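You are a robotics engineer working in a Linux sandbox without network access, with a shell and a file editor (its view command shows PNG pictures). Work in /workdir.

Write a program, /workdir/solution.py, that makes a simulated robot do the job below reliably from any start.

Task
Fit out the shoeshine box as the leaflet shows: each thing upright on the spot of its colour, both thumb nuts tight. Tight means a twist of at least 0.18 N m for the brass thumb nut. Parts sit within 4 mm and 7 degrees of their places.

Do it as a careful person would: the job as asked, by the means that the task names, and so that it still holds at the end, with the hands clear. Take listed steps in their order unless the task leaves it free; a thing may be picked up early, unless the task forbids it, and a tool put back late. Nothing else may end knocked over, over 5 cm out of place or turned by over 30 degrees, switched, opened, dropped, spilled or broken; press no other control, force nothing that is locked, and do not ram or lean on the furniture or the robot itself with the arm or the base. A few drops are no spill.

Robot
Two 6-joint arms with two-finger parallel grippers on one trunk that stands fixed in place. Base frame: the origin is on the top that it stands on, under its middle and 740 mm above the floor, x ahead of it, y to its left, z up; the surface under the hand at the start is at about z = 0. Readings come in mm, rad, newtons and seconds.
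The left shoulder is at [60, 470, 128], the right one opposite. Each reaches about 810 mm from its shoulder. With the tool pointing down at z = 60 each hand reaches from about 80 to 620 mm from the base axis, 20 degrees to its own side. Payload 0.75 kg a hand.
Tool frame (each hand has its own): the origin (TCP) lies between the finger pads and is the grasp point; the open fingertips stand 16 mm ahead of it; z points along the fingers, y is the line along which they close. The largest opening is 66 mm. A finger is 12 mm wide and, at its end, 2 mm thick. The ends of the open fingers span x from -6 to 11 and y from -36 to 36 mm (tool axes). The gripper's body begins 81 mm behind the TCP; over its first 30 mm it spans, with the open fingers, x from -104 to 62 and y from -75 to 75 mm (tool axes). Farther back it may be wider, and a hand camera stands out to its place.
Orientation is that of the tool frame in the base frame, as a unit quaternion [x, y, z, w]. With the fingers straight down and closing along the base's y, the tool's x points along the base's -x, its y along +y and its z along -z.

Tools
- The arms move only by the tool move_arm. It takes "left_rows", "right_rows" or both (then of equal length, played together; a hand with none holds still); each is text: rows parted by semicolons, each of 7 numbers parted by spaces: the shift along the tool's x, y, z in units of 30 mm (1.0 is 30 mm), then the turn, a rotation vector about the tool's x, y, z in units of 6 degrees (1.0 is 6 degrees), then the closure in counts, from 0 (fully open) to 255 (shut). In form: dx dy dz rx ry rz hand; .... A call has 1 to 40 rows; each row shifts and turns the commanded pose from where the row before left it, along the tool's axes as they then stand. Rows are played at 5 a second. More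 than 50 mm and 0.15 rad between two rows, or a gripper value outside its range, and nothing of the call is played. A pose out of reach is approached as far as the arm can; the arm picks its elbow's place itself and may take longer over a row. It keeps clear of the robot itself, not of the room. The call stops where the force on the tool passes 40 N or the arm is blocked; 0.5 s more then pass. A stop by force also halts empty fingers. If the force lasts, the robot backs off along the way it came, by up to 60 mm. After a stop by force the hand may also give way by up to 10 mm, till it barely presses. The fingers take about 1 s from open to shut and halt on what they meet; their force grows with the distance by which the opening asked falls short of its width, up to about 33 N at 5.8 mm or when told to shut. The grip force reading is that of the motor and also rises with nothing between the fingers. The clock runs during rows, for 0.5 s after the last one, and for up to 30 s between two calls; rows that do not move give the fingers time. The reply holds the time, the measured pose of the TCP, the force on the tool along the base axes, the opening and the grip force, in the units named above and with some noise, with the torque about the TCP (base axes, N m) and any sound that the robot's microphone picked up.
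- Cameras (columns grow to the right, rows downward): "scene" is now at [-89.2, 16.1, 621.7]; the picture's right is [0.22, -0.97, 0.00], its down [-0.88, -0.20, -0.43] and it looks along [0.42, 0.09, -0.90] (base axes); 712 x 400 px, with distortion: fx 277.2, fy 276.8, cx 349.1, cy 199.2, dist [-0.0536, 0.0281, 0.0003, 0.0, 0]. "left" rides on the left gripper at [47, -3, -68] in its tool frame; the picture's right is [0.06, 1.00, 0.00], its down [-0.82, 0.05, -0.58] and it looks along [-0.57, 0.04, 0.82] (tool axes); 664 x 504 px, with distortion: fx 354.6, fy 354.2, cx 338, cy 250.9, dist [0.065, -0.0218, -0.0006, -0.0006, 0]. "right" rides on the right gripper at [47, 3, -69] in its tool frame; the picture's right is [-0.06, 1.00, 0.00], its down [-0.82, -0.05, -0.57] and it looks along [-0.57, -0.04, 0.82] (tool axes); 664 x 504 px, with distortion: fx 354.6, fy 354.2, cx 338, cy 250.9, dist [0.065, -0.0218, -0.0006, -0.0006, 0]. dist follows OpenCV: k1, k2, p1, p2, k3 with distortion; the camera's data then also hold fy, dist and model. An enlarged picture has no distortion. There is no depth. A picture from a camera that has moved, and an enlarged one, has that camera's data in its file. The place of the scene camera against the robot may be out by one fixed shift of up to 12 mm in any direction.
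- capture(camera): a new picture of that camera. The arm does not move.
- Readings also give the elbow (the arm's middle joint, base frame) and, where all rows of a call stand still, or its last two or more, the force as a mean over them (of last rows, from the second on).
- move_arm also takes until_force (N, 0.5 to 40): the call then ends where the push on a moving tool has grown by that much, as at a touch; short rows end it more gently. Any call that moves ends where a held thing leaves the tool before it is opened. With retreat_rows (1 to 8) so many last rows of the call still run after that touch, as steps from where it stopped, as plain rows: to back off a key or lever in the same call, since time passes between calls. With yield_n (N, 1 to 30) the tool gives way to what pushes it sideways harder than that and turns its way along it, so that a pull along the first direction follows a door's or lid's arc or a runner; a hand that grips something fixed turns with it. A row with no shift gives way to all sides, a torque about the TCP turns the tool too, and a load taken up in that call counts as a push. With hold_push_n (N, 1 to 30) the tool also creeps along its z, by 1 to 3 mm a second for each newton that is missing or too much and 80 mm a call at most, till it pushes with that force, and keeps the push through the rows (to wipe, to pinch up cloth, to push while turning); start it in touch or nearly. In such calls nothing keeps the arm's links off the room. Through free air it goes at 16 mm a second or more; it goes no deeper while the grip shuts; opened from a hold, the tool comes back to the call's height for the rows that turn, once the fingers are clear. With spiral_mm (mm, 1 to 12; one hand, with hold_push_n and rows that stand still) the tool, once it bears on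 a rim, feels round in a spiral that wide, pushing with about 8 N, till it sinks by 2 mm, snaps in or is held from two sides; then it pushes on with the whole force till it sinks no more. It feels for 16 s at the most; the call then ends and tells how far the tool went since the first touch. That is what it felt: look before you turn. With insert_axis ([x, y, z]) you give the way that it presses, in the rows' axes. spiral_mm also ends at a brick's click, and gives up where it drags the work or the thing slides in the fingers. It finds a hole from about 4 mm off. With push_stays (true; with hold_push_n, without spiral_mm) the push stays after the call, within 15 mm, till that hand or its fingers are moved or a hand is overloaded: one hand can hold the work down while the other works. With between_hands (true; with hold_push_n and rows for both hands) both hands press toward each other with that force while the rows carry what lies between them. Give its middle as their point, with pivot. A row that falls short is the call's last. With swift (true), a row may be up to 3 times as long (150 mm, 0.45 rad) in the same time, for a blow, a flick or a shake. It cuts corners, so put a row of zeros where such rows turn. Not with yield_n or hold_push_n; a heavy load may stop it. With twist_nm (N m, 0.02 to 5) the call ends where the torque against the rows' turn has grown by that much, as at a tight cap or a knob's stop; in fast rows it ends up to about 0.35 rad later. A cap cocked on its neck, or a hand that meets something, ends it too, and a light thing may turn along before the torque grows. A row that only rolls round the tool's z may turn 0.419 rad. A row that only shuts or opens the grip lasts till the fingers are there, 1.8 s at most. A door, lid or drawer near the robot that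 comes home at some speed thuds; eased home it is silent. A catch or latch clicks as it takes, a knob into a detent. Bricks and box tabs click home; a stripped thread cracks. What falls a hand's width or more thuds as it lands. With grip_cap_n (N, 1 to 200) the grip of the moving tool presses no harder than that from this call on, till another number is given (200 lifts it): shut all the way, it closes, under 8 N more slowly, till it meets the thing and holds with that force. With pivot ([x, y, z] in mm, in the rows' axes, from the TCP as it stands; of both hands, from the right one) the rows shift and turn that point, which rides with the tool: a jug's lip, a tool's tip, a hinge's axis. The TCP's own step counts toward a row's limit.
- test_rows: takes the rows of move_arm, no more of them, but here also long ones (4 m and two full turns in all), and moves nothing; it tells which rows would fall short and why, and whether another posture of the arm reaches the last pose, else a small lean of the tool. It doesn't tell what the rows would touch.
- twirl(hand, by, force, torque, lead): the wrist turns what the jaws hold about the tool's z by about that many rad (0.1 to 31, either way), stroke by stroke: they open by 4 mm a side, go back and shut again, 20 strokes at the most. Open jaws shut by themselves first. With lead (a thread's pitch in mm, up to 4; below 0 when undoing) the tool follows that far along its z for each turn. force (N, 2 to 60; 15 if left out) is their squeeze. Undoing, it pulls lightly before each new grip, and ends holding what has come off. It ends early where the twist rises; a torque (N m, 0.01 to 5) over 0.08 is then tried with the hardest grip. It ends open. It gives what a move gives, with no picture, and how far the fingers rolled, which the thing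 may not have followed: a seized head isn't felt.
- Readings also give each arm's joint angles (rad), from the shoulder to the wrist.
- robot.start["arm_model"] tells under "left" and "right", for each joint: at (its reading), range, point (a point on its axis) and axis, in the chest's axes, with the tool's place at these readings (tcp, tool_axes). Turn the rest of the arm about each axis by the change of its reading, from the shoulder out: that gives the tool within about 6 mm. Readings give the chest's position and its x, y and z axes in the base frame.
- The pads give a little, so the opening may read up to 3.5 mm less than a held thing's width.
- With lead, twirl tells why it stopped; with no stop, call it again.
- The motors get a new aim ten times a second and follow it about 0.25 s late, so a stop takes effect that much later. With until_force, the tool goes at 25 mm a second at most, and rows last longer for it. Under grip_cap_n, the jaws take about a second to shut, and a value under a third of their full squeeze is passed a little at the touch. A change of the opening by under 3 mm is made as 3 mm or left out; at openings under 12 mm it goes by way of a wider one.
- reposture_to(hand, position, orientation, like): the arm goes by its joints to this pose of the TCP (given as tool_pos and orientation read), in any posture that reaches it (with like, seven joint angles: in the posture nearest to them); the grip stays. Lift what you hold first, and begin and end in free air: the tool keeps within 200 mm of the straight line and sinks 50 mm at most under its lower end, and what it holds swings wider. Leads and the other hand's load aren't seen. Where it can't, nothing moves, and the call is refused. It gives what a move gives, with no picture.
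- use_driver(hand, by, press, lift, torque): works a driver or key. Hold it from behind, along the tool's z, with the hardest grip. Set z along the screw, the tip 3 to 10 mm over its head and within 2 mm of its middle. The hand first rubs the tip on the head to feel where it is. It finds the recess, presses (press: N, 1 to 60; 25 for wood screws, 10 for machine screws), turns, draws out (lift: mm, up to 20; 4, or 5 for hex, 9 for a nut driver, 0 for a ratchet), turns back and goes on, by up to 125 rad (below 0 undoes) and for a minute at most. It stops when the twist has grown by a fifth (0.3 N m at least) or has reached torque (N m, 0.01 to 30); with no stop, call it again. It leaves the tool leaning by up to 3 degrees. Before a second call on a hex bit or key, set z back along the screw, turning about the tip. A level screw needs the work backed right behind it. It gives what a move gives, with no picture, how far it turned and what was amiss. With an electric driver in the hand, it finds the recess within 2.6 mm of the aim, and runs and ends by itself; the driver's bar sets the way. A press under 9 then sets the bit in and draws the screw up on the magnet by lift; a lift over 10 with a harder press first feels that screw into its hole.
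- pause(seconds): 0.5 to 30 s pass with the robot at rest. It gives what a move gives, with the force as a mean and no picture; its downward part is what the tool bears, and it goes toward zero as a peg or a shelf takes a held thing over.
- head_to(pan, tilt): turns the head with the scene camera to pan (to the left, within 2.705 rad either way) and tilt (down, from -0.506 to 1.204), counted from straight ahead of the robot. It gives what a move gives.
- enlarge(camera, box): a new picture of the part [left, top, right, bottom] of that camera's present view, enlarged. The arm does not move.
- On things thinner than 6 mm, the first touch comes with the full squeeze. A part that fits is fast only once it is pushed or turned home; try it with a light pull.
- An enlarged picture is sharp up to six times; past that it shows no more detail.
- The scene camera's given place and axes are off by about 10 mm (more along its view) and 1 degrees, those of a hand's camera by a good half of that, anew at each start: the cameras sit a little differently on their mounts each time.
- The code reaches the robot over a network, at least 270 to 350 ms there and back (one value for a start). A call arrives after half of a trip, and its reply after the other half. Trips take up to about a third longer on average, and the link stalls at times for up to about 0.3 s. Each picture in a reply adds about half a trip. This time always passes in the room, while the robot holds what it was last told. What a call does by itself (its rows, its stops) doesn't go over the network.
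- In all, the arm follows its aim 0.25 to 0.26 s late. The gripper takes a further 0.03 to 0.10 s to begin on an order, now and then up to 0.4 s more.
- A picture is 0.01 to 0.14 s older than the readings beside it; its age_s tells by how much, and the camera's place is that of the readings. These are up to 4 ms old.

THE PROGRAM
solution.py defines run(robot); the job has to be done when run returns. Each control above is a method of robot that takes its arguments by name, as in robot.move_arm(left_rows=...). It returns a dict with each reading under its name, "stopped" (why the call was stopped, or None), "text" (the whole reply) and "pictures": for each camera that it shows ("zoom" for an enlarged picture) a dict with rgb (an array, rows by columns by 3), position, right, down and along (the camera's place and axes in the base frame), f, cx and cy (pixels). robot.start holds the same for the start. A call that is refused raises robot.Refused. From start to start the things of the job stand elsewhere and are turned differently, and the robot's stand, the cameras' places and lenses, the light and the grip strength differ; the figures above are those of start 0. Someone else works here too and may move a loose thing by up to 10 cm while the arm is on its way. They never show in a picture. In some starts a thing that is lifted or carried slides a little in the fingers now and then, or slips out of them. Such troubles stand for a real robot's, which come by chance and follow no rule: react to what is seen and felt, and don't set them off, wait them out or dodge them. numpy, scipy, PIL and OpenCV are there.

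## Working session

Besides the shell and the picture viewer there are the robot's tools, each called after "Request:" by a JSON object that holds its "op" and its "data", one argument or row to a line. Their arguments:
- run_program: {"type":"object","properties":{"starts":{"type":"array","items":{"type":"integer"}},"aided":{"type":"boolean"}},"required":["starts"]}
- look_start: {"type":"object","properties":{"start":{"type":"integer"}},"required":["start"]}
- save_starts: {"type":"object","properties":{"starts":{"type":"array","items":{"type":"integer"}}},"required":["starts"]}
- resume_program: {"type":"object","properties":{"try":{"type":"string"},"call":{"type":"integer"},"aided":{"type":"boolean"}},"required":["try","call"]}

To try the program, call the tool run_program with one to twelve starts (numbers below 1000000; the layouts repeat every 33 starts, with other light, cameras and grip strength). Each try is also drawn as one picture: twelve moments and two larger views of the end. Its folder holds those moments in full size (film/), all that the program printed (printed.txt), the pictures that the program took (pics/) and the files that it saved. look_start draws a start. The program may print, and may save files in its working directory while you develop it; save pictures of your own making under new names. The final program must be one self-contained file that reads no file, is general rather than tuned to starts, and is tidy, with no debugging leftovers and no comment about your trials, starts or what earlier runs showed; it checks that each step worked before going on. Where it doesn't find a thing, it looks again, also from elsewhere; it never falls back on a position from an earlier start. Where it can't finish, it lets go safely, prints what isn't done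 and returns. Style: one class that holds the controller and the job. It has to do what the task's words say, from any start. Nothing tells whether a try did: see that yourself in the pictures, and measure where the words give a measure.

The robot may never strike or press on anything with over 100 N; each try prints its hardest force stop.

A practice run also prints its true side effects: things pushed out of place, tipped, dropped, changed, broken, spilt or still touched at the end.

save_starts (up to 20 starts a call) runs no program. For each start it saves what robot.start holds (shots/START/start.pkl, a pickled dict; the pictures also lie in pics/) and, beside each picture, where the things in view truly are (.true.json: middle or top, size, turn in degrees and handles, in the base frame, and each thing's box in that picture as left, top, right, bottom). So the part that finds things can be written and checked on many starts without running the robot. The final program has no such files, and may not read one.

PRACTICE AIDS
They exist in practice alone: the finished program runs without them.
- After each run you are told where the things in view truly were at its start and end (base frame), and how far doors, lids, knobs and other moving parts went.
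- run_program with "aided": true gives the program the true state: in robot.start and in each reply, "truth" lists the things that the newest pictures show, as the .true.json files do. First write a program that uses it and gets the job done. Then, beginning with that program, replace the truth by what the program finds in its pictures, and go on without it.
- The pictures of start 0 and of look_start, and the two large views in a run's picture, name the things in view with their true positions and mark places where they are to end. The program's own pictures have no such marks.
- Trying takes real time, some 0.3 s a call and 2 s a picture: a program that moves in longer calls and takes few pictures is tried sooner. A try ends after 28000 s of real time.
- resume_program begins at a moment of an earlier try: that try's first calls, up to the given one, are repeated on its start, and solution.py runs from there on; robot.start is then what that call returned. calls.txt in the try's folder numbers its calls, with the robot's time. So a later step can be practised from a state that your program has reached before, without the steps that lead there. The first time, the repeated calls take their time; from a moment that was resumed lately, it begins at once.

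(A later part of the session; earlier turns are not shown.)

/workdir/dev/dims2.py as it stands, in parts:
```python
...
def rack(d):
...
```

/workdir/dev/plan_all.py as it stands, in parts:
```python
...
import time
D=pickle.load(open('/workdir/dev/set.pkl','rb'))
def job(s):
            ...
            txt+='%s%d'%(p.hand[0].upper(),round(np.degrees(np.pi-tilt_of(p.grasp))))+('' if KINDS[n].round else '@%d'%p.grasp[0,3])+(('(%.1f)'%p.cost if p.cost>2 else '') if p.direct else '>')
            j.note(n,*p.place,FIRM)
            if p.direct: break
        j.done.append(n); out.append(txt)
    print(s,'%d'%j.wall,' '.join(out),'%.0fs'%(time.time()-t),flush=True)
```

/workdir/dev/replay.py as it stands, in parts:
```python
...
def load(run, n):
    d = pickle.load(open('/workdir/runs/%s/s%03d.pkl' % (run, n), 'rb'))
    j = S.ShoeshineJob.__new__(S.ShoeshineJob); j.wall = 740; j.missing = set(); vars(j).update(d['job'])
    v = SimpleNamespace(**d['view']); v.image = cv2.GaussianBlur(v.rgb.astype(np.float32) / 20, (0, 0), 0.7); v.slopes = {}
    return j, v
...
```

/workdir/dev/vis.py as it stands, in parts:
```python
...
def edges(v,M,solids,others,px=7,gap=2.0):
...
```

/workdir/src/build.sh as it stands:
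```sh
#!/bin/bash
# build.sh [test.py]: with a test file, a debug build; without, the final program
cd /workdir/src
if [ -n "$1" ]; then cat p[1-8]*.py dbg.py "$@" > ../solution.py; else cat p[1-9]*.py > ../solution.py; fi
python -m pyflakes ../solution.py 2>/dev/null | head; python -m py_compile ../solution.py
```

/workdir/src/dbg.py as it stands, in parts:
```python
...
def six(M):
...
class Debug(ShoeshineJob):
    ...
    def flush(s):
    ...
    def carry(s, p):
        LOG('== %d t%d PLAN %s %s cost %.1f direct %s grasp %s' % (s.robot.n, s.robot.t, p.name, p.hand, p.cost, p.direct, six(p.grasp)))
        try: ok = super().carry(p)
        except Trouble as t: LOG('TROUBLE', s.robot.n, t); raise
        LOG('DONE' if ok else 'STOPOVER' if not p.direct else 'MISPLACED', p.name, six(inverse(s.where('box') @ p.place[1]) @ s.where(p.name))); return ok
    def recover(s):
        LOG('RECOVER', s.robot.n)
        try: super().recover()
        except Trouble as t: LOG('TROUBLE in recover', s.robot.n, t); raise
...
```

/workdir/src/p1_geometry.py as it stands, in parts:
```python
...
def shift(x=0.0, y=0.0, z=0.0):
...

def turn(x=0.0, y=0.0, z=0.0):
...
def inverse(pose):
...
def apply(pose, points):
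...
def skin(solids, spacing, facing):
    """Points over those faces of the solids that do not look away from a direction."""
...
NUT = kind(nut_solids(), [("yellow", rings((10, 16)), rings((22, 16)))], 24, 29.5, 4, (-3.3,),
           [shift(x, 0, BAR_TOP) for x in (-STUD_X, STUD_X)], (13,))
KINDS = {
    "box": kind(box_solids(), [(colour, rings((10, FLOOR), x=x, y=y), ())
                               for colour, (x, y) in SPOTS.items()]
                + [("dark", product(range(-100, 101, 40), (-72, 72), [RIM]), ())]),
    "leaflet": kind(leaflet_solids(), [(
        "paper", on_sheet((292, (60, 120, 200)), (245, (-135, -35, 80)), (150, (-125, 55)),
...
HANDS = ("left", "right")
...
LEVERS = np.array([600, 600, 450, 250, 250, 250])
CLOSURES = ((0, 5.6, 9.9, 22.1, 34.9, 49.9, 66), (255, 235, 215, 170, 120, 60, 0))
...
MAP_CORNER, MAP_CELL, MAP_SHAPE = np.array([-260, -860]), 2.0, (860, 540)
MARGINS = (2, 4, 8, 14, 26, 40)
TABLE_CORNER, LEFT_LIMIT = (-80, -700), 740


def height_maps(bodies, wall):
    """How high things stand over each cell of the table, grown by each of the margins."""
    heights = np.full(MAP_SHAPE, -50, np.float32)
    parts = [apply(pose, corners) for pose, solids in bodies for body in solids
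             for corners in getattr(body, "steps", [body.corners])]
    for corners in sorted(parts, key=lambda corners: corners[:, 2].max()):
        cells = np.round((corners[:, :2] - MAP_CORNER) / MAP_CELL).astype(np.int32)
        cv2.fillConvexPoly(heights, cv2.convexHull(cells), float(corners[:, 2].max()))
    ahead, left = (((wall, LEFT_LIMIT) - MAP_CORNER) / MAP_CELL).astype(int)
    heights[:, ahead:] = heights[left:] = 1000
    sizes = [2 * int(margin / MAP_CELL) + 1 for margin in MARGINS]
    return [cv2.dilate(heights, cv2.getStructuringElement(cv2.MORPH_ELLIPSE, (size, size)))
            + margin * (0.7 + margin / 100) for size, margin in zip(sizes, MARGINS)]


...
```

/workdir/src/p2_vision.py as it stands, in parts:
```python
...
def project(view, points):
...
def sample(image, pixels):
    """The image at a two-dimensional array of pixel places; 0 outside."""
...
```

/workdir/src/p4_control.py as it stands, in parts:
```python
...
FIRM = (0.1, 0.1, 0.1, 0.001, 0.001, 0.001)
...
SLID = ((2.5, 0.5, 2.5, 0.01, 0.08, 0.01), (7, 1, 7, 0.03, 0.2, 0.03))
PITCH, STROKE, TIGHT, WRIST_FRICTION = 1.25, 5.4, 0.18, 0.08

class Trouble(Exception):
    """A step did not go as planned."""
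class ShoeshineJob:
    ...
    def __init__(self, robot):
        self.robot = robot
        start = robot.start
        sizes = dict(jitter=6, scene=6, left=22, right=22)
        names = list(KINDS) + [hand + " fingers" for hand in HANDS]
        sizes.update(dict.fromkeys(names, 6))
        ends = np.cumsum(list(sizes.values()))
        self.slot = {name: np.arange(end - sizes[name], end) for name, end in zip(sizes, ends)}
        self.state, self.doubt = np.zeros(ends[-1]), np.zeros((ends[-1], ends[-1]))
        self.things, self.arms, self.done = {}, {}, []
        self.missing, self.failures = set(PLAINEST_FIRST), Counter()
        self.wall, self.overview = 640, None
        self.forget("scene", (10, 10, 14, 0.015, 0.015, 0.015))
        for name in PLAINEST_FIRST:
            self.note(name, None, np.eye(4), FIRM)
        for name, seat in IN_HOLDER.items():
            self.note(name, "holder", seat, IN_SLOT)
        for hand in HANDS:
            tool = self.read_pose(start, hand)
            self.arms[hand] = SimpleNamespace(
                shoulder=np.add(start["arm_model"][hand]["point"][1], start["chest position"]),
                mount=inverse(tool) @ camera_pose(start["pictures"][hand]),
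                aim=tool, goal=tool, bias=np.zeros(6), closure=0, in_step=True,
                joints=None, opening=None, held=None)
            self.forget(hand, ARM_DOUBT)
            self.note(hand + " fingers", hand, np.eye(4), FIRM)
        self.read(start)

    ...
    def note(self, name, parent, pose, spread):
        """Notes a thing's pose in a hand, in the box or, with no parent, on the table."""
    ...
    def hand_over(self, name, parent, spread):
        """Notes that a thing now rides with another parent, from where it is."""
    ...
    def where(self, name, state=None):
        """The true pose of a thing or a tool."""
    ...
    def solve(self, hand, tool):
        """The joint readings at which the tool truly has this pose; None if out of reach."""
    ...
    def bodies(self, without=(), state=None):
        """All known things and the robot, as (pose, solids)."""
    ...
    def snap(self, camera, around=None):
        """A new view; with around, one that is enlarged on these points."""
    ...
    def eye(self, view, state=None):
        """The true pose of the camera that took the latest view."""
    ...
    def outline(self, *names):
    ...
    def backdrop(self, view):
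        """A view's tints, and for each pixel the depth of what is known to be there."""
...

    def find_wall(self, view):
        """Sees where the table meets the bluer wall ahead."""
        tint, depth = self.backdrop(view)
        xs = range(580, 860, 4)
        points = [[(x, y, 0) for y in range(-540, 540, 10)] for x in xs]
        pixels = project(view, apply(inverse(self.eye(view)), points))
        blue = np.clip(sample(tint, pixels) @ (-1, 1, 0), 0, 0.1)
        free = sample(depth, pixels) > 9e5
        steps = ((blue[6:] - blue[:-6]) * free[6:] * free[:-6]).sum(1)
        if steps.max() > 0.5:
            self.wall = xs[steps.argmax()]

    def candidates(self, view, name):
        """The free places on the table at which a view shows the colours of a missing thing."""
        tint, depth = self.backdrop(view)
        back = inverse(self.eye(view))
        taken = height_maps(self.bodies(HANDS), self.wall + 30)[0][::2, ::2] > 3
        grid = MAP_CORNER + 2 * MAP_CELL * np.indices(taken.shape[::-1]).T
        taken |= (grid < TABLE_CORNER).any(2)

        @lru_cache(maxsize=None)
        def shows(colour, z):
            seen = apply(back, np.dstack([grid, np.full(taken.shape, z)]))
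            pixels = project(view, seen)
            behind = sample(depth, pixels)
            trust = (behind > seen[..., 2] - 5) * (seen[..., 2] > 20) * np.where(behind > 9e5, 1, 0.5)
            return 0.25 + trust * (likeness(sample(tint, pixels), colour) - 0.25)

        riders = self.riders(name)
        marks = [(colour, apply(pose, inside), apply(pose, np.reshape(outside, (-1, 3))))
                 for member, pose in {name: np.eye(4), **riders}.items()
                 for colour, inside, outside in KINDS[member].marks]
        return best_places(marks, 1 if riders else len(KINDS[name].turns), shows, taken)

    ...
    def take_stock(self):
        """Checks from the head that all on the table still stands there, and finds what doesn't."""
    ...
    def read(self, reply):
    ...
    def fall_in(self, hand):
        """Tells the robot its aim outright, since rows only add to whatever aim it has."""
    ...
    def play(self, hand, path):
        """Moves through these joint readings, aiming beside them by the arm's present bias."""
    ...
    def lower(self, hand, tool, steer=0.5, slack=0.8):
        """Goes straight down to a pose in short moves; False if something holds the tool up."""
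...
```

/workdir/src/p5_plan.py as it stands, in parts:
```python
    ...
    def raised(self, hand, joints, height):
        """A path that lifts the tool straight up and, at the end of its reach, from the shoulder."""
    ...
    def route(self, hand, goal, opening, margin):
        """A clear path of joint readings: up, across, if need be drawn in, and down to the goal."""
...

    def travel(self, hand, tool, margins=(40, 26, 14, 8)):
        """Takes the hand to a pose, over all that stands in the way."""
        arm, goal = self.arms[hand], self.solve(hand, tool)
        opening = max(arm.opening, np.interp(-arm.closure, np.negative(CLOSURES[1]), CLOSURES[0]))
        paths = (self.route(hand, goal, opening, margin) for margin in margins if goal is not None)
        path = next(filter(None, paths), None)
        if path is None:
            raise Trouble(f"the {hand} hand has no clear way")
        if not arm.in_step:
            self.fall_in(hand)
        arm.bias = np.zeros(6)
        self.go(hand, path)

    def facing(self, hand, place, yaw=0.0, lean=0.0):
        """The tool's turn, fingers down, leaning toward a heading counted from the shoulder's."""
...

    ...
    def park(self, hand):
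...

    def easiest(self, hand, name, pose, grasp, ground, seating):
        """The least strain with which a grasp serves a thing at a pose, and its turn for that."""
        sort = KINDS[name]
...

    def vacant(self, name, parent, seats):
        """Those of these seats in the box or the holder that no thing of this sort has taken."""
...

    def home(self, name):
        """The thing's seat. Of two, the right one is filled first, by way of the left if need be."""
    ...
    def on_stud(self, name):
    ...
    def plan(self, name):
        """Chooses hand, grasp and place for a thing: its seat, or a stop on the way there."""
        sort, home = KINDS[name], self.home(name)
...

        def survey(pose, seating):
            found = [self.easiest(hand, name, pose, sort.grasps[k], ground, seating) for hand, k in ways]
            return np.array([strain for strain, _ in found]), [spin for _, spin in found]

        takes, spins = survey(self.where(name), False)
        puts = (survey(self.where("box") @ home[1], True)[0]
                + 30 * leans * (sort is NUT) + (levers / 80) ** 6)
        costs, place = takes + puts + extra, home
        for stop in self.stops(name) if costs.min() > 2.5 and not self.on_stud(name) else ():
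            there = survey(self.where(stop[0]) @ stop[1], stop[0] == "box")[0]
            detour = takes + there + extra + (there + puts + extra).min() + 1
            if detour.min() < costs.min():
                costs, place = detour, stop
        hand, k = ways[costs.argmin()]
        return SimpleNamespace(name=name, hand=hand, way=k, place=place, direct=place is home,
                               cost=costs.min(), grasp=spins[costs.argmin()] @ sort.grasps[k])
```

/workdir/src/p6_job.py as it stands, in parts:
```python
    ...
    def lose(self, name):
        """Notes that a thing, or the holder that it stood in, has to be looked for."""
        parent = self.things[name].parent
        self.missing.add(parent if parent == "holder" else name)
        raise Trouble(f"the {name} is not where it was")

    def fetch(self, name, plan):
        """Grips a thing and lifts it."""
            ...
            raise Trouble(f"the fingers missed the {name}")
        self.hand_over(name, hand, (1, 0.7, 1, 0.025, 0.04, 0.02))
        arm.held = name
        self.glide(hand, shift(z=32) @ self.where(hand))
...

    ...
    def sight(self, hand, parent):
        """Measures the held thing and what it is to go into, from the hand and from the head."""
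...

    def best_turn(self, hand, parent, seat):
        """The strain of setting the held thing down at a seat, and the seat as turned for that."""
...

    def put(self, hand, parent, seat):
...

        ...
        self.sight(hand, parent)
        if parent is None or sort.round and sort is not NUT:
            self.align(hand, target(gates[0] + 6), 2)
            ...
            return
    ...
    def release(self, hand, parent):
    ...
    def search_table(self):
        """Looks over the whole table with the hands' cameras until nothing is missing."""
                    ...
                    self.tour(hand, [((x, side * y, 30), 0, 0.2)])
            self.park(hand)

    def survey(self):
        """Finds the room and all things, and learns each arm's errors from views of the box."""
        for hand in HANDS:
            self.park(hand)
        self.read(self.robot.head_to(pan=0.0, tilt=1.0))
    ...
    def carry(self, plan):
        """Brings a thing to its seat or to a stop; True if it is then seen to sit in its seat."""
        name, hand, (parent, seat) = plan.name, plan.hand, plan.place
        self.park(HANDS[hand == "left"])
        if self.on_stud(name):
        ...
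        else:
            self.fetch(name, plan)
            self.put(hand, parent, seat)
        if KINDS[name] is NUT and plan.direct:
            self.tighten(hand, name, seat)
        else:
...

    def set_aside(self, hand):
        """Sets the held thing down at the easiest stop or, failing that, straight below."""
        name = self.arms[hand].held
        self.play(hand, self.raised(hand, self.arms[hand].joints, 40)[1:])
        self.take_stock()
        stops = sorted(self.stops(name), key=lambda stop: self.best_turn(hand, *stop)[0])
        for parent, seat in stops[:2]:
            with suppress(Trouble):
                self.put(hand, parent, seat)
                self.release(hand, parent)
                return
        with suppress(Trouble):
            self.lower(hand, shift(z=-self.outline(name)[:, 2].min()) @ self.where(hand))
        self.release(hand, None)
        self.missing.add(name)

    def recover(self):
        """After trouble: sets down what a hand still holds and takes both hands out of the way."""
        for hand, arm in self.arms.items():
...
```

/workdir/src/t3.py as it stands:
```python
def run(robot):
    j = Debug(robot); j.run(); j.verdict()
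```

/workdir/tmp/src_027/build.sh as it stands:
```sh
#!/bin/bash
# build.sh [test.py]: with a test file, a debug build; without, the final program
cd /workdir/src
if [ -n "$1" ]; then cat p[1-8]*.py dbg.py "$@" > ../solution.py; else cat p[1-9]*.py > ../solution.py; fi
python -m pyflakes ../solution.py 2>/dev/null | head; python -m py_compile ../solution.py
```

```bash
cd /workdir; python - <<'EOF'
p='/workdir/src/p4_control.py'; s=open(p).read()
old=s[s.index('    def find_wall'):s.index('    def candidates')]
new='''    def find_edges(self, view):
        """Sees where the table ends against the bluer wall, ahead and on the left."""
        tint, depth = self.backdrop(view)
        for axis, out, along in ((0, range(580, 860, 4), range(-540, 540, 10)),
                                 (1, range(500, 800, 4), range(150, 640, 5))):
            points = [[(a, b, 0) if axis == 0 else (b, a, 0) for b in along] for a in out]
            pixels = project(view, apply(inverse(self.eye(view)), points))
            blue = np.clip(sample(tint, pixels) @ (-1, 1, 0), 0, 0.1)
            free = sample(depth, pixels) > 9e5
            steps = ((blue[6:] - blue[:-6]) * free[6:] * free[:-6]).sum(1)
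            if steps.max() > 0.5:
                self.edges[axis] = out[steps.argmax() + 3]

'''
s=s.replace(old,new).replace('self.wall, self.overview = 640, None','self.edges, self.overview = np.array([640, 560]), None').replace('self.wall + 30','self.edges + 20')
open(p,'w').write(s)
for f in ('p5_plan.py','p6_job.py','dbg.py'):
    p='/workdir/src/'+f; s=open(p).read(); s=s.replace('self.wall','self.edges').replace('find_wall','find_edges').replace("s.wall","s.edges"); open(p,'w').write(s)
for f in ('plan_all.py','walltest.py','replay.py'):
    p='/workdir/dev/'+f; s=open(p).read(); s=s.replace('find_wall','find_edges').replace("'%d'%j.wall",'j.edges').replace('j.wall = 740','j.edges = np.array([740, 596])').replace('j.wall','j.edges'); open(p,'w').write(s)
p='/workdir/src/p1_geometry.py'; s=open(p).read()
s=s.replace('def height_maps(bodies, wall):','def height_maps(bodies, edges):')
s=s.replace('''    """How high things stand over each cell of the table, grown by each of the margins."""
''','''    """How high things stand over each cell of the table, grown by each of the margins.

    A wall rises at the table's far edge, and a rack stands off the near end of its left edge.
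    """
''')
s=s.replace('''    ahead, left = (((wall, LEFT_LIMIT) - MAP_CORNER) / MAP_CELL).astype(int)
    heights[:, ahead:] = heights[left:] = 1000
''','''    wall, rack = (np.array([edges, (150, edges[1] + 30)]) - MAP_CORNER) // int(MAP_CELL)
    heights[:, wall[0]:] = heights[rack[1]:, :rack[0]] = 1000
''')
s=s.replace('TABLE_CORNER, LEFT_LIMIT = (-80, -700), 740','TABLE_CORNER = (-80, -700)')
open(p,'w').write(s)

p='/workdir/src/p4_control.py'; s=open(p).read()
s=s.replace("taken |= (grid < TABLE_CORNER).any(2)","taken |= (grid < TABLE_CORNER).any(2) | (grid > self.edges).any(2)").replace('self.edges + 20','self.edges')
s=s.replace("joints=None, opening=None, held=None)","joints=None, opening=None, held=None, origin=None)")
open(p,'w').write(s)

p='/workdir/src/p5_plan.py'; s=open(p).read()
old=s[s.index('    def travel'):s.index('    def facing')]
new='''    def way_to(self, hand, tool, margins=(40, 26, 14, 8)):
        """The path to a pose that keeps the widest of these margins; None if there is none."""
        arm, goal = self.arms[hand], self.solve(hand, tool)
        opening = max(arm.opening, np.interp(-arm.closure, np.negative(CLOSURES[1]), CLOSURES[0]))
        paths = (self.route(hand, goal, opening, margin) for margin in margins if goal is not None)
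        return next(filter(None, paths), None)

    def follow(self, hand, path):
        """Takes the hand along a path; if it is held up there, back the way it came."""
        arm = self.arms[hand]
        if path is None:
            raise Trouble(f"the {hand} hand has no clear way")
        if not arm.in_step:
            self.fall_in(hand)
        arm.bias = np.zeros(6)
        if not self.play(hand, path):
            reached = np.linalg.norm((path - arm.joints) * LEVERS, axis=1).argmin()
            self.play(hand, path[reached::-1])
            raise Trouble(f"the {hand} arm was held up on its way")

    def travel(self, hand, tool, margins=(40, 26, 14, 8)):
        self.follow(hand, self.way_to(hand, tool, margins))

'''
s=s.replace(old,new)
old=s[s.index('    def easiest'):s.index('    def vacant')]
new='''    def strains(self, hand, name, pose, grasp, ground, seating):
        """The strain with which a grasp serves a thing at a pose, for each turn that is alike."""
        sort = KINDS[name]
        opening = sort.width + (7 if seating else 12)
        rise = sort.gates[0] + 20 if seating else max(sort.top - sort.tip + 24, 36)
        return [self.strain(hand, pose @ spin @ grasp, ground, opening, rise) for spin in sort.turns]

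'''
s=s.replace(old,new)
old=s[s.index('        def survey(pose'):]
new='''        def survey(pose, seating):
            return np.array([self.strains(hand, name, pose, sort.grasps[k], ground, seating)
                             for hand, k in ways])

        takes = survey(self.where(name), False)
        puts = (survey(self.where("box") @ home[1], True).min(1) + extra
                + 30 * leans * (sort is NUT) + (levers / 80) ** 6)
        costs, stops = takes.min(1) + puts, []
        detours = np.full(len(ways), np.inf)
        for parent, seat in self.stops(name) if costs.min() > 2.5 and not self.on_stud(name) else ():
            there = survey(self.where(parent) @ seat, parent == "box").min(1)
            stops.append((parent, seat, (there + puts).min()))
            detours = np.minimum(detours, takes.min(1) + there + extra + stops[-1][2] + 1)
        direct = costs.min() <= detours.min()
        costs = costs if direct else detours
        hand, k = ways[costs.argmin()]
        return SimpleNamespace(
            name=name, hand=hand, way=k, direct=direct, places=[(*home, 0)] if direct else stops,
            cost=costs.min(), grasp=sort.turns[takes[costs.argmin()].argmin()] @ sort.grasps[k])

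'''
s=s.replace(old,new)
s=s.replace('''"""Chooses hand, grasp and place for a thing: its seat, or a stop on the way there."""''','''"""Chooses hand and grasp for a thing, and whether it goes to its seat or to a stop first."""''')
open(p,'w').write(s)

p='/workdir/src/p6_job.py'; s=open(p).read()
old=s[s.index('    def best_turn'):s.index('        if parent is None or sort.round and sort is not NUT:')]
new='''    def holding_at(self, hand, pose):
        """The tool's pose at which the thing that it holds has this one."""
        return pose @ inverse(self.where(self.arms[hand].held)) @ self.where(hand)

    def bring(self, hand, places):
        """Takes the held thing over the best (parent, seat, cost) with a clear way; gives that place."""
        arm, ground = self.arms[hand], self.ground(hand)
        sort, grasp, options = KINDS[arm.held], self.holding_at(hand, shift(z=4)), []
        for parent, seat, cost in places:
            pose = self.where(parent) @ seat
            strains = self.strains(hand, arm.held, pose, grasp, ground, parent == "box")
            for spin, strain in zip(sort.turns, strains):
                if strain + cost < np.inf:
                    swing = self.solve(hand, pose @ spin @ grasp)[5] - arm.joints[5]
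                    options.append((strain + cost + abs(swing) * (grasp[0, 3] / 130) ** 2,
                                    parent, seat @ spin))
        for _, parent, seat in sorted(options, key=lambda option: option[0])[:5]:
            gate = sort.gates[0] if parent == "box" else 14
            slant = turn(z=SLANT * (arm.held == "long divider" and parent == "box"))
            for extra in (35, 20):
                over = shift(z=gate + extra) @ self.where(parent) @ seat @ slant
                path = self.way_to(hand, self.holding_at(hand, over))
                if path:
                    self.follow(hand, path)
                    return parent, seat
        raise Trouble(f"the {arm.held} cannot be set down as it is held")

    def put(self, hand, parent, seat):
        """Sets the held thing down from just above: in the box, in the holder or on the table."""
        name = self.arms[hand].held
        sort = KINDS[name]
        gates = sort.gates if parent == "box" else (14,)
        swing = SLANT * (name == "long divider" and parent == "box")

        def target(height, yaw=0.0):
            return self.holding_at(hand, shift(z=height) @ self.where(parent) @ seat @ turn(z=yaw))

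        def height():
            under = sort.skin[sort.skin[:, 2] < 0.1]
            return apply(inverse(self.where(parent) @ seat) @ self.where(name), under)[:, 2].max()

        self.sight(hand, parent)
'''
s=s.replace(old,new)
s=s.replace('''        self.hand_over(name, hand, (1, 0.7, 1, 0.025, 0.04, 0.02))
''','''        parent = self.things[name].parent
        arm.origin = parent, inverse(self.where(parent)) @ self.where(name)
        self.hand_over(name, hand, (1, 0.7, 1, 0.025, 0.04, 0.02))
''')
s=s.replace('''        name, hand, (parent, seat) = plan.name, plan.hand, plan.place
''','''        name, hand, (parent, seat, _) = plan.name, plan.hand, plan.places[0]
''').replace('''            self.fetch(name, plan)
            self.put(hand, parent, seat)
''','''            self.fetch(name, plan)
            parent, seat = self.bring(hand, plan.places)
            self.put(hand, parent, seat)
''')
old=s[s.index('    def set_aside'):s.index('    def recover')]
new='''    def set_aside(self, hand):
        """Sets the held thing down at a stop, where it came from or, failing those, straight below."""
        arm = self.arms[hand]
        name = arm.held
        self.play(hand, self.raised(hand, arm.joints, 40)[1:])
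        self.take_stock()
        for places in (self.stops(name), [arm.origin]):
            with suppress(Trouble):
                parent, seat = self.bring(hand, [(*place, 0) for place in places])
                self.put(hand, parent, seat)
                self.release(hand, parent)
                return
        with suppress(Trouble):
            self.lower(hand, shift(z=-self.outline(name)[:, 2].min()) @ self.where(hand))
        self.release(hand, None)
        self.missing.add(name)

'''
s=s.replace(old,new)
open(p,'w').write(s)
p='/workdir/src/p4_control.py'; s=open(p).read()
s=s.replace("PITCH, STROKE, TIGHT","SLANT = 0.45  # The long divider comes in turned by this much, to pass the posts.\nPITCH, STROKE, TIGHT")
open(p,'w').write(s)
p='/workdir/src/dbg.py'; s=open(p).read()
s=s.replace("six(inverse(s.where('box') @ p.place[1]) @ s.where(p.name))","six(inverse(s.where('box') @ p.places[0][1]) @ s.where(p.name)) if p.direct else six(s.where(p.name))")
open(p,'w').write(s)
p='/workdir/dev/plan_all.py'; s=open(p).read()
s=s.replace("j.note(n,*p.place,FIRM)","j.note(n,*min(p.places,key=lambda q:q[2])[:2],FIRM)")
open(p,'w').write(s)
EOF
src/build.sh t3.py; python - <<'EOF'
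import sys; sys.path.insert(0,'/workdir/dev')
from replay import *
for run,n in (('030_start14',45),('030_start6',4)):
    j,v=load(run,n); j.edges=np.array([0,0]); j.find_edges(v); print(j.edges)
EOF
(python dev/plan_all.py $(seq 0 16) > tmp/pa0.txt &  python dev/plan_all.py $(seq 17 32) > tmp/pa1.txt; wait); cat tmp/pa0.txt tmp/pa1.txt
```

```text
[744 604]
[788 632]
0 [640 560] L0@-11 L10@-32 L19@34 L29 R29 R0>L29 R0 R19 R39(2.4) L0@3 R0>L0 R0 L0@-10 9s
1 [640 592] L19@-1 L10@-32>R10@32 L0@-29 R26(6.4) R26(8.7) R0 R0>L10(2.7) R19(2.1) R0(3.8) R19@61 L0 R0 L26@-3(2.6) 10s
2 [748 560] L0@-11 L10@-32 L10@-32 R13(2.4) R29 L29(2.0) R26(4.7) R19 R39(2.4) L10@-14 L0 R0(3.0) L10@-13 6s
3 [744 696] L0@-11 L10@-32 L10@-32 L29 R29 R0>L0 R0 R19 R39(2.4) L0@11 R0>L0 R0 L0@-10 9s
4 [640 692] L0@-11 L10@-32 L10@32 R0>L19 R29 R10>L0 R10 R19 L29 L0@11 L0 L10>R0 L0@-10 9s
5 [744 600] L29@10(2.5) L29@-28>R10@32 L29@-28(2.3) R10 R0 R0 R26 R0 R13 R10@14 R0>L0 R26>R0 L13@-7>R0@-10 12s
6 [748 560] L0@-11 L19@-25 L10@-32 R0 R19 R29 R0 R10 R19 L10@-121>L10@14 L0 R10>R0 L0@-17>L13@-20 9s
7 [740 688] L0@-11 L10@-32 L0@-20 R0 R19 R0>L0 R13 R19 L19 L10@-14 R0>L0 R0 L10@-13 14s
8 [640 560] L19@-1 L10@32>R10@-32 L10@32 R0 R19 R29 R0 R19 R19 R10@14 R0>L0 R0 L19@-15(2.1) 10s
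9 [752 600] L19@-1 L29@-28(2.5) L10@-32 R29 R19 R0 R10>L10(2.5) L19 R0(3.5) L26@-10 R0>L0 R0 L0@-17>R29@-18 14s
10 [748 600] L19@-1 L19@-25>R10@-32 L0@-38(2.4) R0 R10 R19 R0 R10 R19 R0@11 R0>L0 R0 L29@-18 9s
11 [748 560] L0@-11 L10@-41 L10@-32 R0>L19 R29 L29 R13 L13 R0>L0 L0@-3 R0>L0 R0 L0@-10 11s
12 [740 596] L10@-14 L10@-32>R10@-32 L10@-32 R0 R10 R26 R0 R19 R19 R10@14 R0>L0 R0 L26@-24 9s
13 [748 700] L0@-11 L0@-20 L26@-13>L10@-32 R0>L19 R29 R0>L0 R13 L10 R0>L13 L0@3 R0>L0 R0 L0@-17 13s
14 [752 560] L10@-14 L10@-32>R10@-32 L10@-32 R0 R10 R19 R13 R0 R13 L26@-132>R0@-11 L0 R26>R0 L19@-15 9s
15 [640 596] L10@0 L10@-32 L10@-32 R10 R10 R19 R10>L0 R26>L0 R10>L10 L10@14 R0>L0 L19(11.8) L10@-14 13s
16 [748 692] L0@-11 L10@-32 L10@-41 R0>L29 R29 R0>L0 R13 R26 R0>L0 L10@14 L0 R0 L10@-13 9s
17 [640 560] L0@-11 L10@-32 L10@-32 R0>L29 L29 R0>L0 R26(11.2) R29 L29 L10@-14 R0>L0 R10(6.1) L10@-13 13s
18 [740 560] L10@-14 L10@-23>R10@-32 L19@-34 R0 R0 R19 R0 R0 R10 R0@56 R0>L0 R10>R0 L26@-24 9s
19 [748 692] L0@-11 L10@-41 L10@32 R10>L19 L0 R10>L0 R13 R26 R10>L0 L0@-18 R0>L0 R0 L0@-17 11s
20 [640 560] L29@10(2.4) L10@-41>R10@-32 L19@-25 R0 R19 R29 R13 R10 R19 R10@-14 L0(2.5) R0 L13@-7>R19@-12 7s
21 [640 640] L0@-11 L0@-29 L10@41 R0 R19 R10>L0 R0 L10 R29 L10@0 R0>L0 R0 L0@-17 11s
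22 [752 592] L10@-14 L10@-32>R10@-32 L10@-32 R0 R19 R29 R0 R10 R19 R13@-21 R0>L0 R0 L19@-15 11s
23 [748 560] L19@-1 L10@-32>L10@-32 R10@-41 R0 L29 R19 R13 R19 R19 L26@10 R0>L0 R26>R0 L19@-15 13s
24 [748 560] L0@-11 L10@-32 L10@-41 R0 R19 R0>L0 R0 R19 L19 L10@0 R0>L0 R0 L10@-13 12s
25 [744 560] L10@-14 R29@28(2.0) L0@-20 R0 R19 R29 R0 R10 R26(11.7) L29@64(2.7) R0>L0 R0 L19@-15 12s
26 [692 560] L0@-11 L13@-26>R10@-32 L13@-26 R0 R10 R19 R0 R0 R13 R0@56 R0>L0 R26>R0 L10@-13 11s
27 [700 644] L0@-11 L10@-32 L10@-32 R0 R10 R29 R0 R10 R26 L10@0 L0 R0 L0@-10 5s
28 [744 692] L0@-11 L10@-32 L10@32 L29 R29 R0>L0 R10 R19 R39(2.3) L0@-18 L0 R19>R0 L0@-10 8s
29 [744 692] L0@-11 L0@-29 L10@-41 R26 R29 R10>L0 R0 R19 R29(2.4) L0@-11 R0>L0 R0 L0@-10 10s
30 [652 548] FAIL R39@31(3.2) R39@40(3.9) R0 R0 R0 R26(10.9) R0 R0 R0@-3 R0(2.5) R0 L0@-17>R0@-10 6s
31 [692 564] L10@0 L0@29 L29@46(9.1) R0 L10 R10>L0 R26(2.1) R19 R39(2.4) L0@3 L0 R0 L0@-10 7s
32 [640 704] L0@-11 L10@-32 L10@32 L29 R19 R10 R0>L0 R29(2.1) R0>L19 L0@11 R0>L0 R0(2.3) L10@-14 11s
```

```bash
cd /workdir; cat > src/t8.py <<'EOF'
def run(robot):
    j = Debug(robot)
    for hand in HANDS: j.park(hand)
    for pan, tilt in ((1.6, 0.6), (-1.6, 0.6), (1.9, 0.9)):
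        j.read(j.robot.head_to(pan=pan, tilt=tilt)); j.snap('scene')
    j.flush()
EOF
src/build.sh t8.py
```

```text
(no output)
```

Request:
{"op": "run_program", "data": {
  "starts": [30],
  "aided": true
}}

```text
start 30: the program ran to its end; ended at 14 s after 7 calls; force stops 0; side effects: none; picture: runs/031_start30/film.png
truly, at the start (base frame, mm): shoeshine box middle [300.0, -123.0, 74.0], turned 94.0 degrees; long divider middle [174.0, 245.0, 34.0], turned -69.0 degrees; short divider middle [108.0, 220.0, 34.0], turned -69.0 degrees; short divider middle [141.0, 233.0, 34.0], turned -69.0 degrees; blue cleaner bottle middle [210.0, -582.0, 48.0], turned 25.0 degrees; white whitener bottle middle [209.0, -305.0, 48.0], turned 4.0 degrees; yellow dauber brush middle [60.0, -162.0, 39.0], turned 75.0 degrees; black cream jar middle [59.0, -226.0, 28.0], turned -179.0 degrees; red cream jar middle [399.0, -460.0, 28.0], turned 152.0 degrees; green cream jar middle [78.0, -331.0, 28.0], turned 166.0 degrees; bridge bar middle [148.0, -126.0, 12.0], turned -91.0 degrees; green footrest middle [332.0, 155.0, 11.0], turned 100.0 degrees; brass thumb nut middle [293.0, -426.0, 8.0], turned 128.0 degrees; brass thumb nut middle [277.0, -531.0, 8.0], turned -21.0 degrees; wooden divider holder middle [141.0, 233.0, 13.0], turned -69.0 degrees
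truly, at the end (base frame, mm): shoeshine box middle [300.0, -123.0, 74.0], turned 94.0 degrees; long divider middle [174.0, 245.0, 34.0], turned -69.0 degrees; short divider middle [108.0, 220.0, 34.0], turned -69.0 degrees; short divider middle [141.0, 233.0, 34.0], turned -69.0 degrees; red cream jar middle [399.0, -460.0, 28.0], turned 152.0 degrees; brass thumb nut middle [293.0, -426.0, 8.0], turned 128.0 degrees; brass thumb nut middle [277.0, -531.0, 8.0], turned -21.0 degrees; wooden divider holder middle [141.0, 233.0, 13.0], turned -69.0 degrees
```

```bash
cd /workdir; ls runs/031_start30/pics; python tmp/grid.py tmp/w.png 2 1.0 runs/031_start30/v*.jpg; cat runs/031_start30/pics/*004*scene.json | head -30
```

```text
000_left.json
000_left.png
000_right.json
000_right.png
000_scene.json
000_scene.png
004_scene.json
004_scene.png
006_scene.json
006_scene.png
008_scene.json
008_scene.png
{"position": [-163.4, 110.7, 671.4], "right": [0.9995, 0.0309, 0.0], "down": [0.0174, -0.565, -0.8249], "along": [-0.0255, 0.8245, -0.5653], "f": 281.5, "cx": 349.1, "cy": 199.2, "fy": 281.2, "dist": [-0.0536, 0.0281, 0.0003, 0.0, 0], "model": "radial", "age_s": 0.046}
```

View /workdir/tmp/w.png

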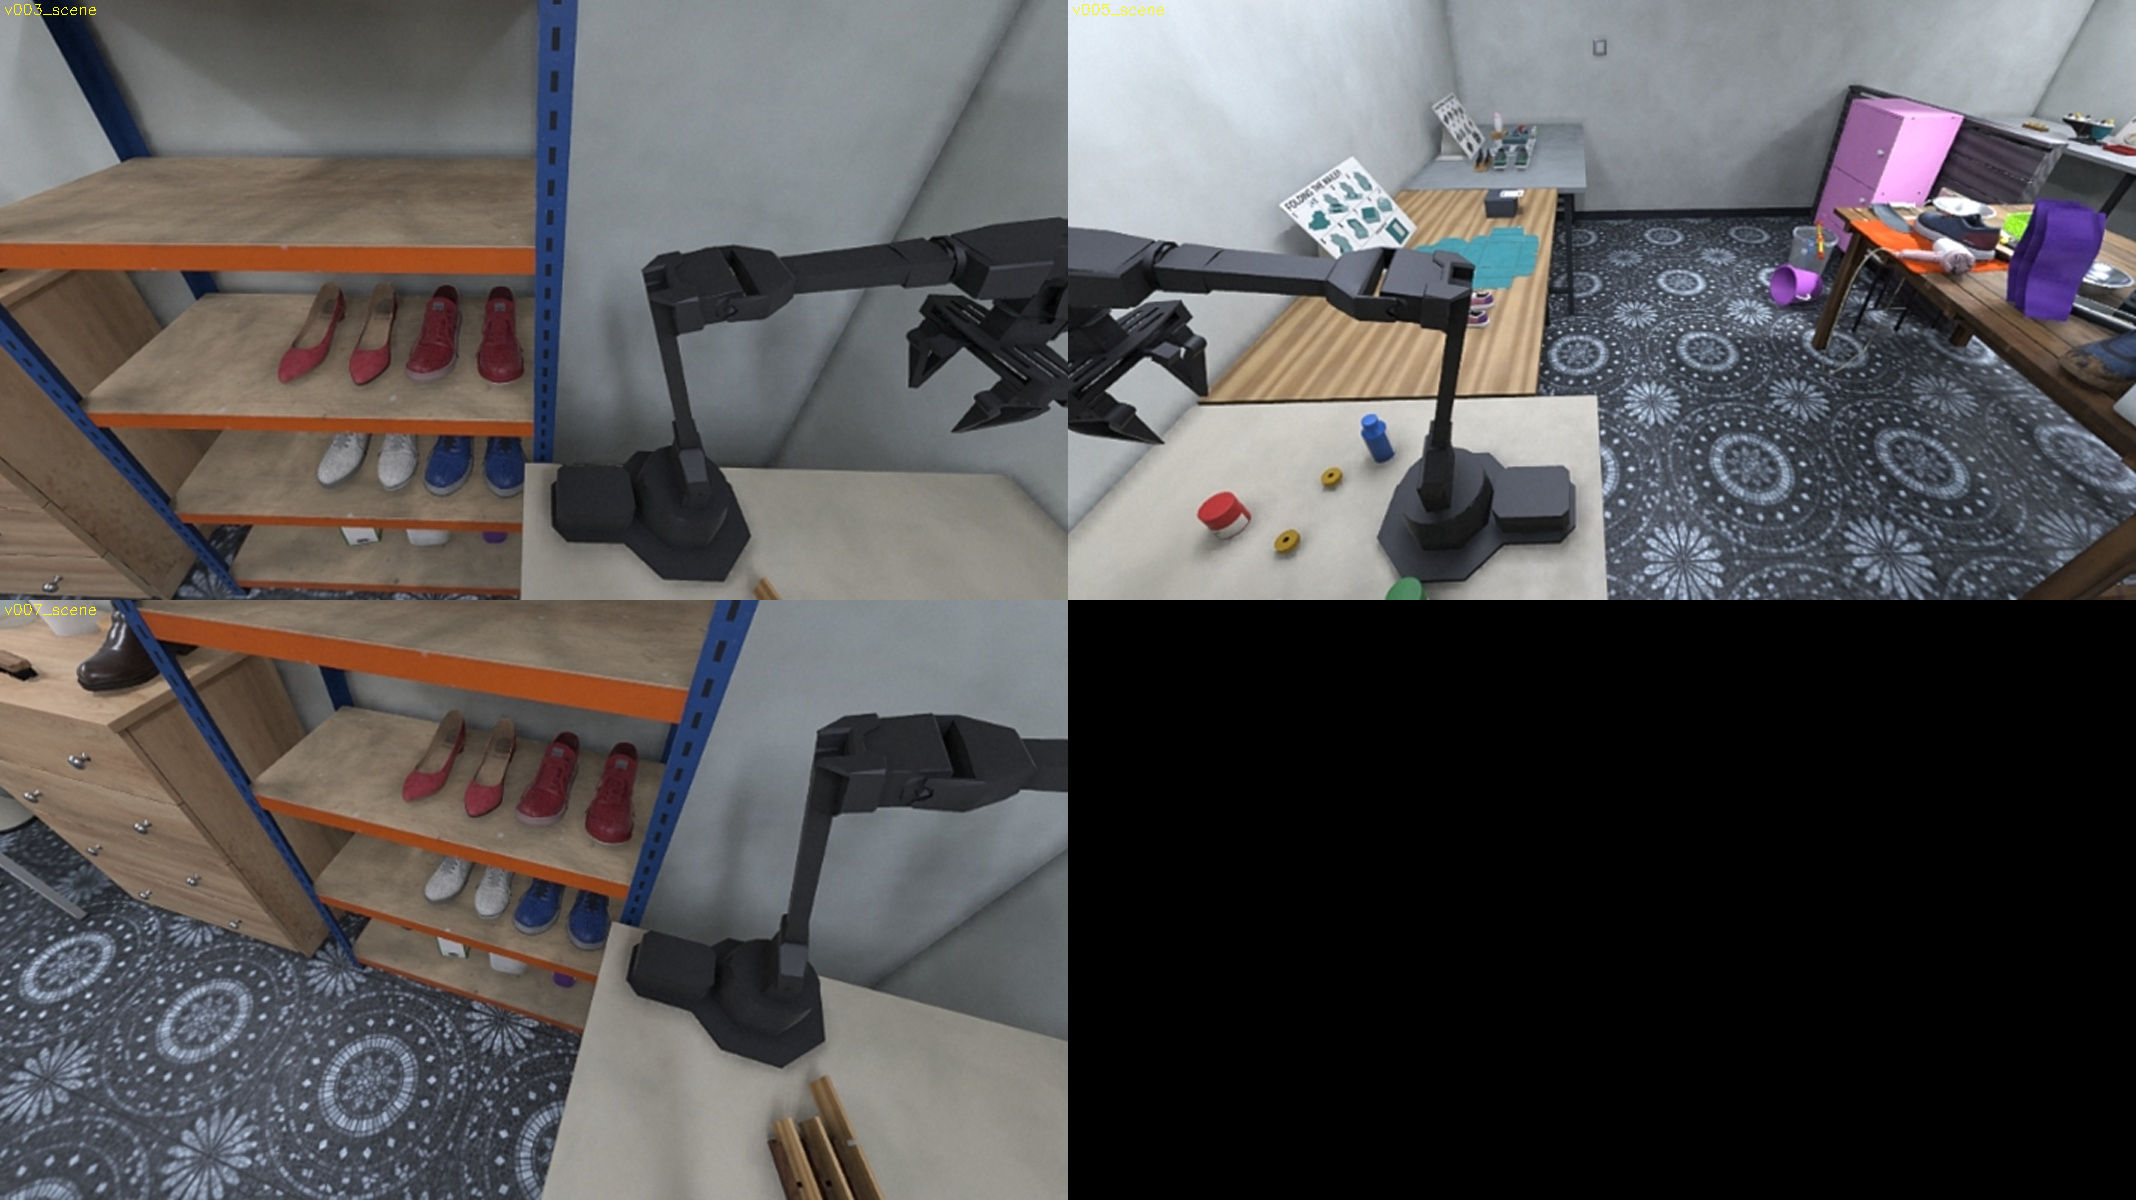

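```bash
cd /workdir; python - <<'EOF'
import sys; sys.path.insert(0,'/workdir/dev')
from replay import *
def ray(v,u,w): d=v.pose[:3,:3]@np.r_[(np.array([u,w])/1.5-v.centre)/v.focal,1]; return v.pose[:3,3],d
def at(r,axis,val): o,d=r; return (o+d*(val-o[axis])/d[axis]).round()
j,a=load('031_start30',3); j,b=load('031_start30',7)
print('foot',at(ray(b,362,368),2,-740), at(ray(a,238,596),2,-740))
print('table corner',at(ray(a,524,463),2,0),at(ray(b,610,322),2,0),'far',at(ray(a,1003,476),2,0))
for y in (600,620,640): print(y,at(ray(a,575,5),1,y),at(ray(a,540,5),1,y),at(ray(a,553,455),1,y),at(ray(b,757,2),1,y),at(ray(b,640,322),1,y),'shelf',at(ray(a,530,247),1,y),at(ray(a,530,274),1,y))
EOF
```

```text
foot [-1001.   618.  -740.] [-1012.   610.  -740.]
table corner [-177.  569.    0.] [-184.  566.    0.] far [659. 569.   0.]
600 [-130.  600.  675.] [-163.  600.  675.] [-123.  600.  -19.] [-133.  600.  502.] [-130.  600.  -21.] shelf [-170.  600.  418.] [-170.  600.  377.]
620 [-128.  620.  675.] [-163.  620.  675.] [-122.  620.  -47.] [-130.  620.  496.] [-128.  620.  -47.] shelf [-171.  620.  407.] [-170.  620.  365.]
640 [-127.  640.  675.] [-163.  640.  675.] [-120.  640.  -75.] [-128.  640.  491.] [-125.  640.  -72.] shelf [-171.  640.  397.] [-170.  640.  353.]
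```

```bash
cd /workdir; python - <<'EOF'
p='/workdir/src/p1_geometry.py'; s=open(p).read()
s=s.replace('''    wall, rack = (np.array([edges, (150, edges[1] + 30)]) - MAP_CORNER) // int(MAP_CELL)
''','''    wall, rack = (edges + [(0, 0), RACK_CORNER] - MAP_CORNER) // int(MAP_CELL)
''')
s=s.replace('TABLE_CORNER = (-80, -700)','TABLE_CORNER, RACK_CORNER = (-80, -700), (-765, 35)')
s=s.replace("A wall rises at the table's far edge, and a rack stands off the near end of its left edge.","A wall rises at the table's far edge, and a rack stands off the near end of its left edge;\n    edges tells where these two are.")
open(p,'w').write(s)
p='/workdir/src/p4_control.py'; s=open(p).read()
s=s.replace("taken = height_maps(self.bodies(HANDS), self.edges)[0][::2, ::2] > 3","taken = height_maps(self.bodies(HANDS), self.edges + 60)[0][::2, ::2] > 3").replace("(grid > self.edges).any(2)","(grid > self.edges + 60).any(2)")
open(p,'w').write(s)
p='/workdir/src/p6_job.py'; s=open(p).read()
s=s.replace('''            self.park(hand)
        self.search_table()

    def is_seated''','''            self.park(hand)
        self.take_stock()
        self.find_edges(self.overview)
        self.search_table()

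    def is_seated''')
open(p,'w').write(s)
EOF
src/build.sh t3.py; python dev/plan_all.py 30 31
```

```text
30 [652 548] L19@-16(2.7) R39@31(3.2) R39@40(3.9) R0 R0 R0 R26(10.9) R0 R0 R0@-3 R0(2.5) R0 L0@-17>R0@-10 6s
31 [692 564] L10@0 L0@29 L29@46(9.1) R0 L10 R10>L0 R26(2.1) R19 R39(2.4) L0@3 L0 R0 L0@-10 7s
```

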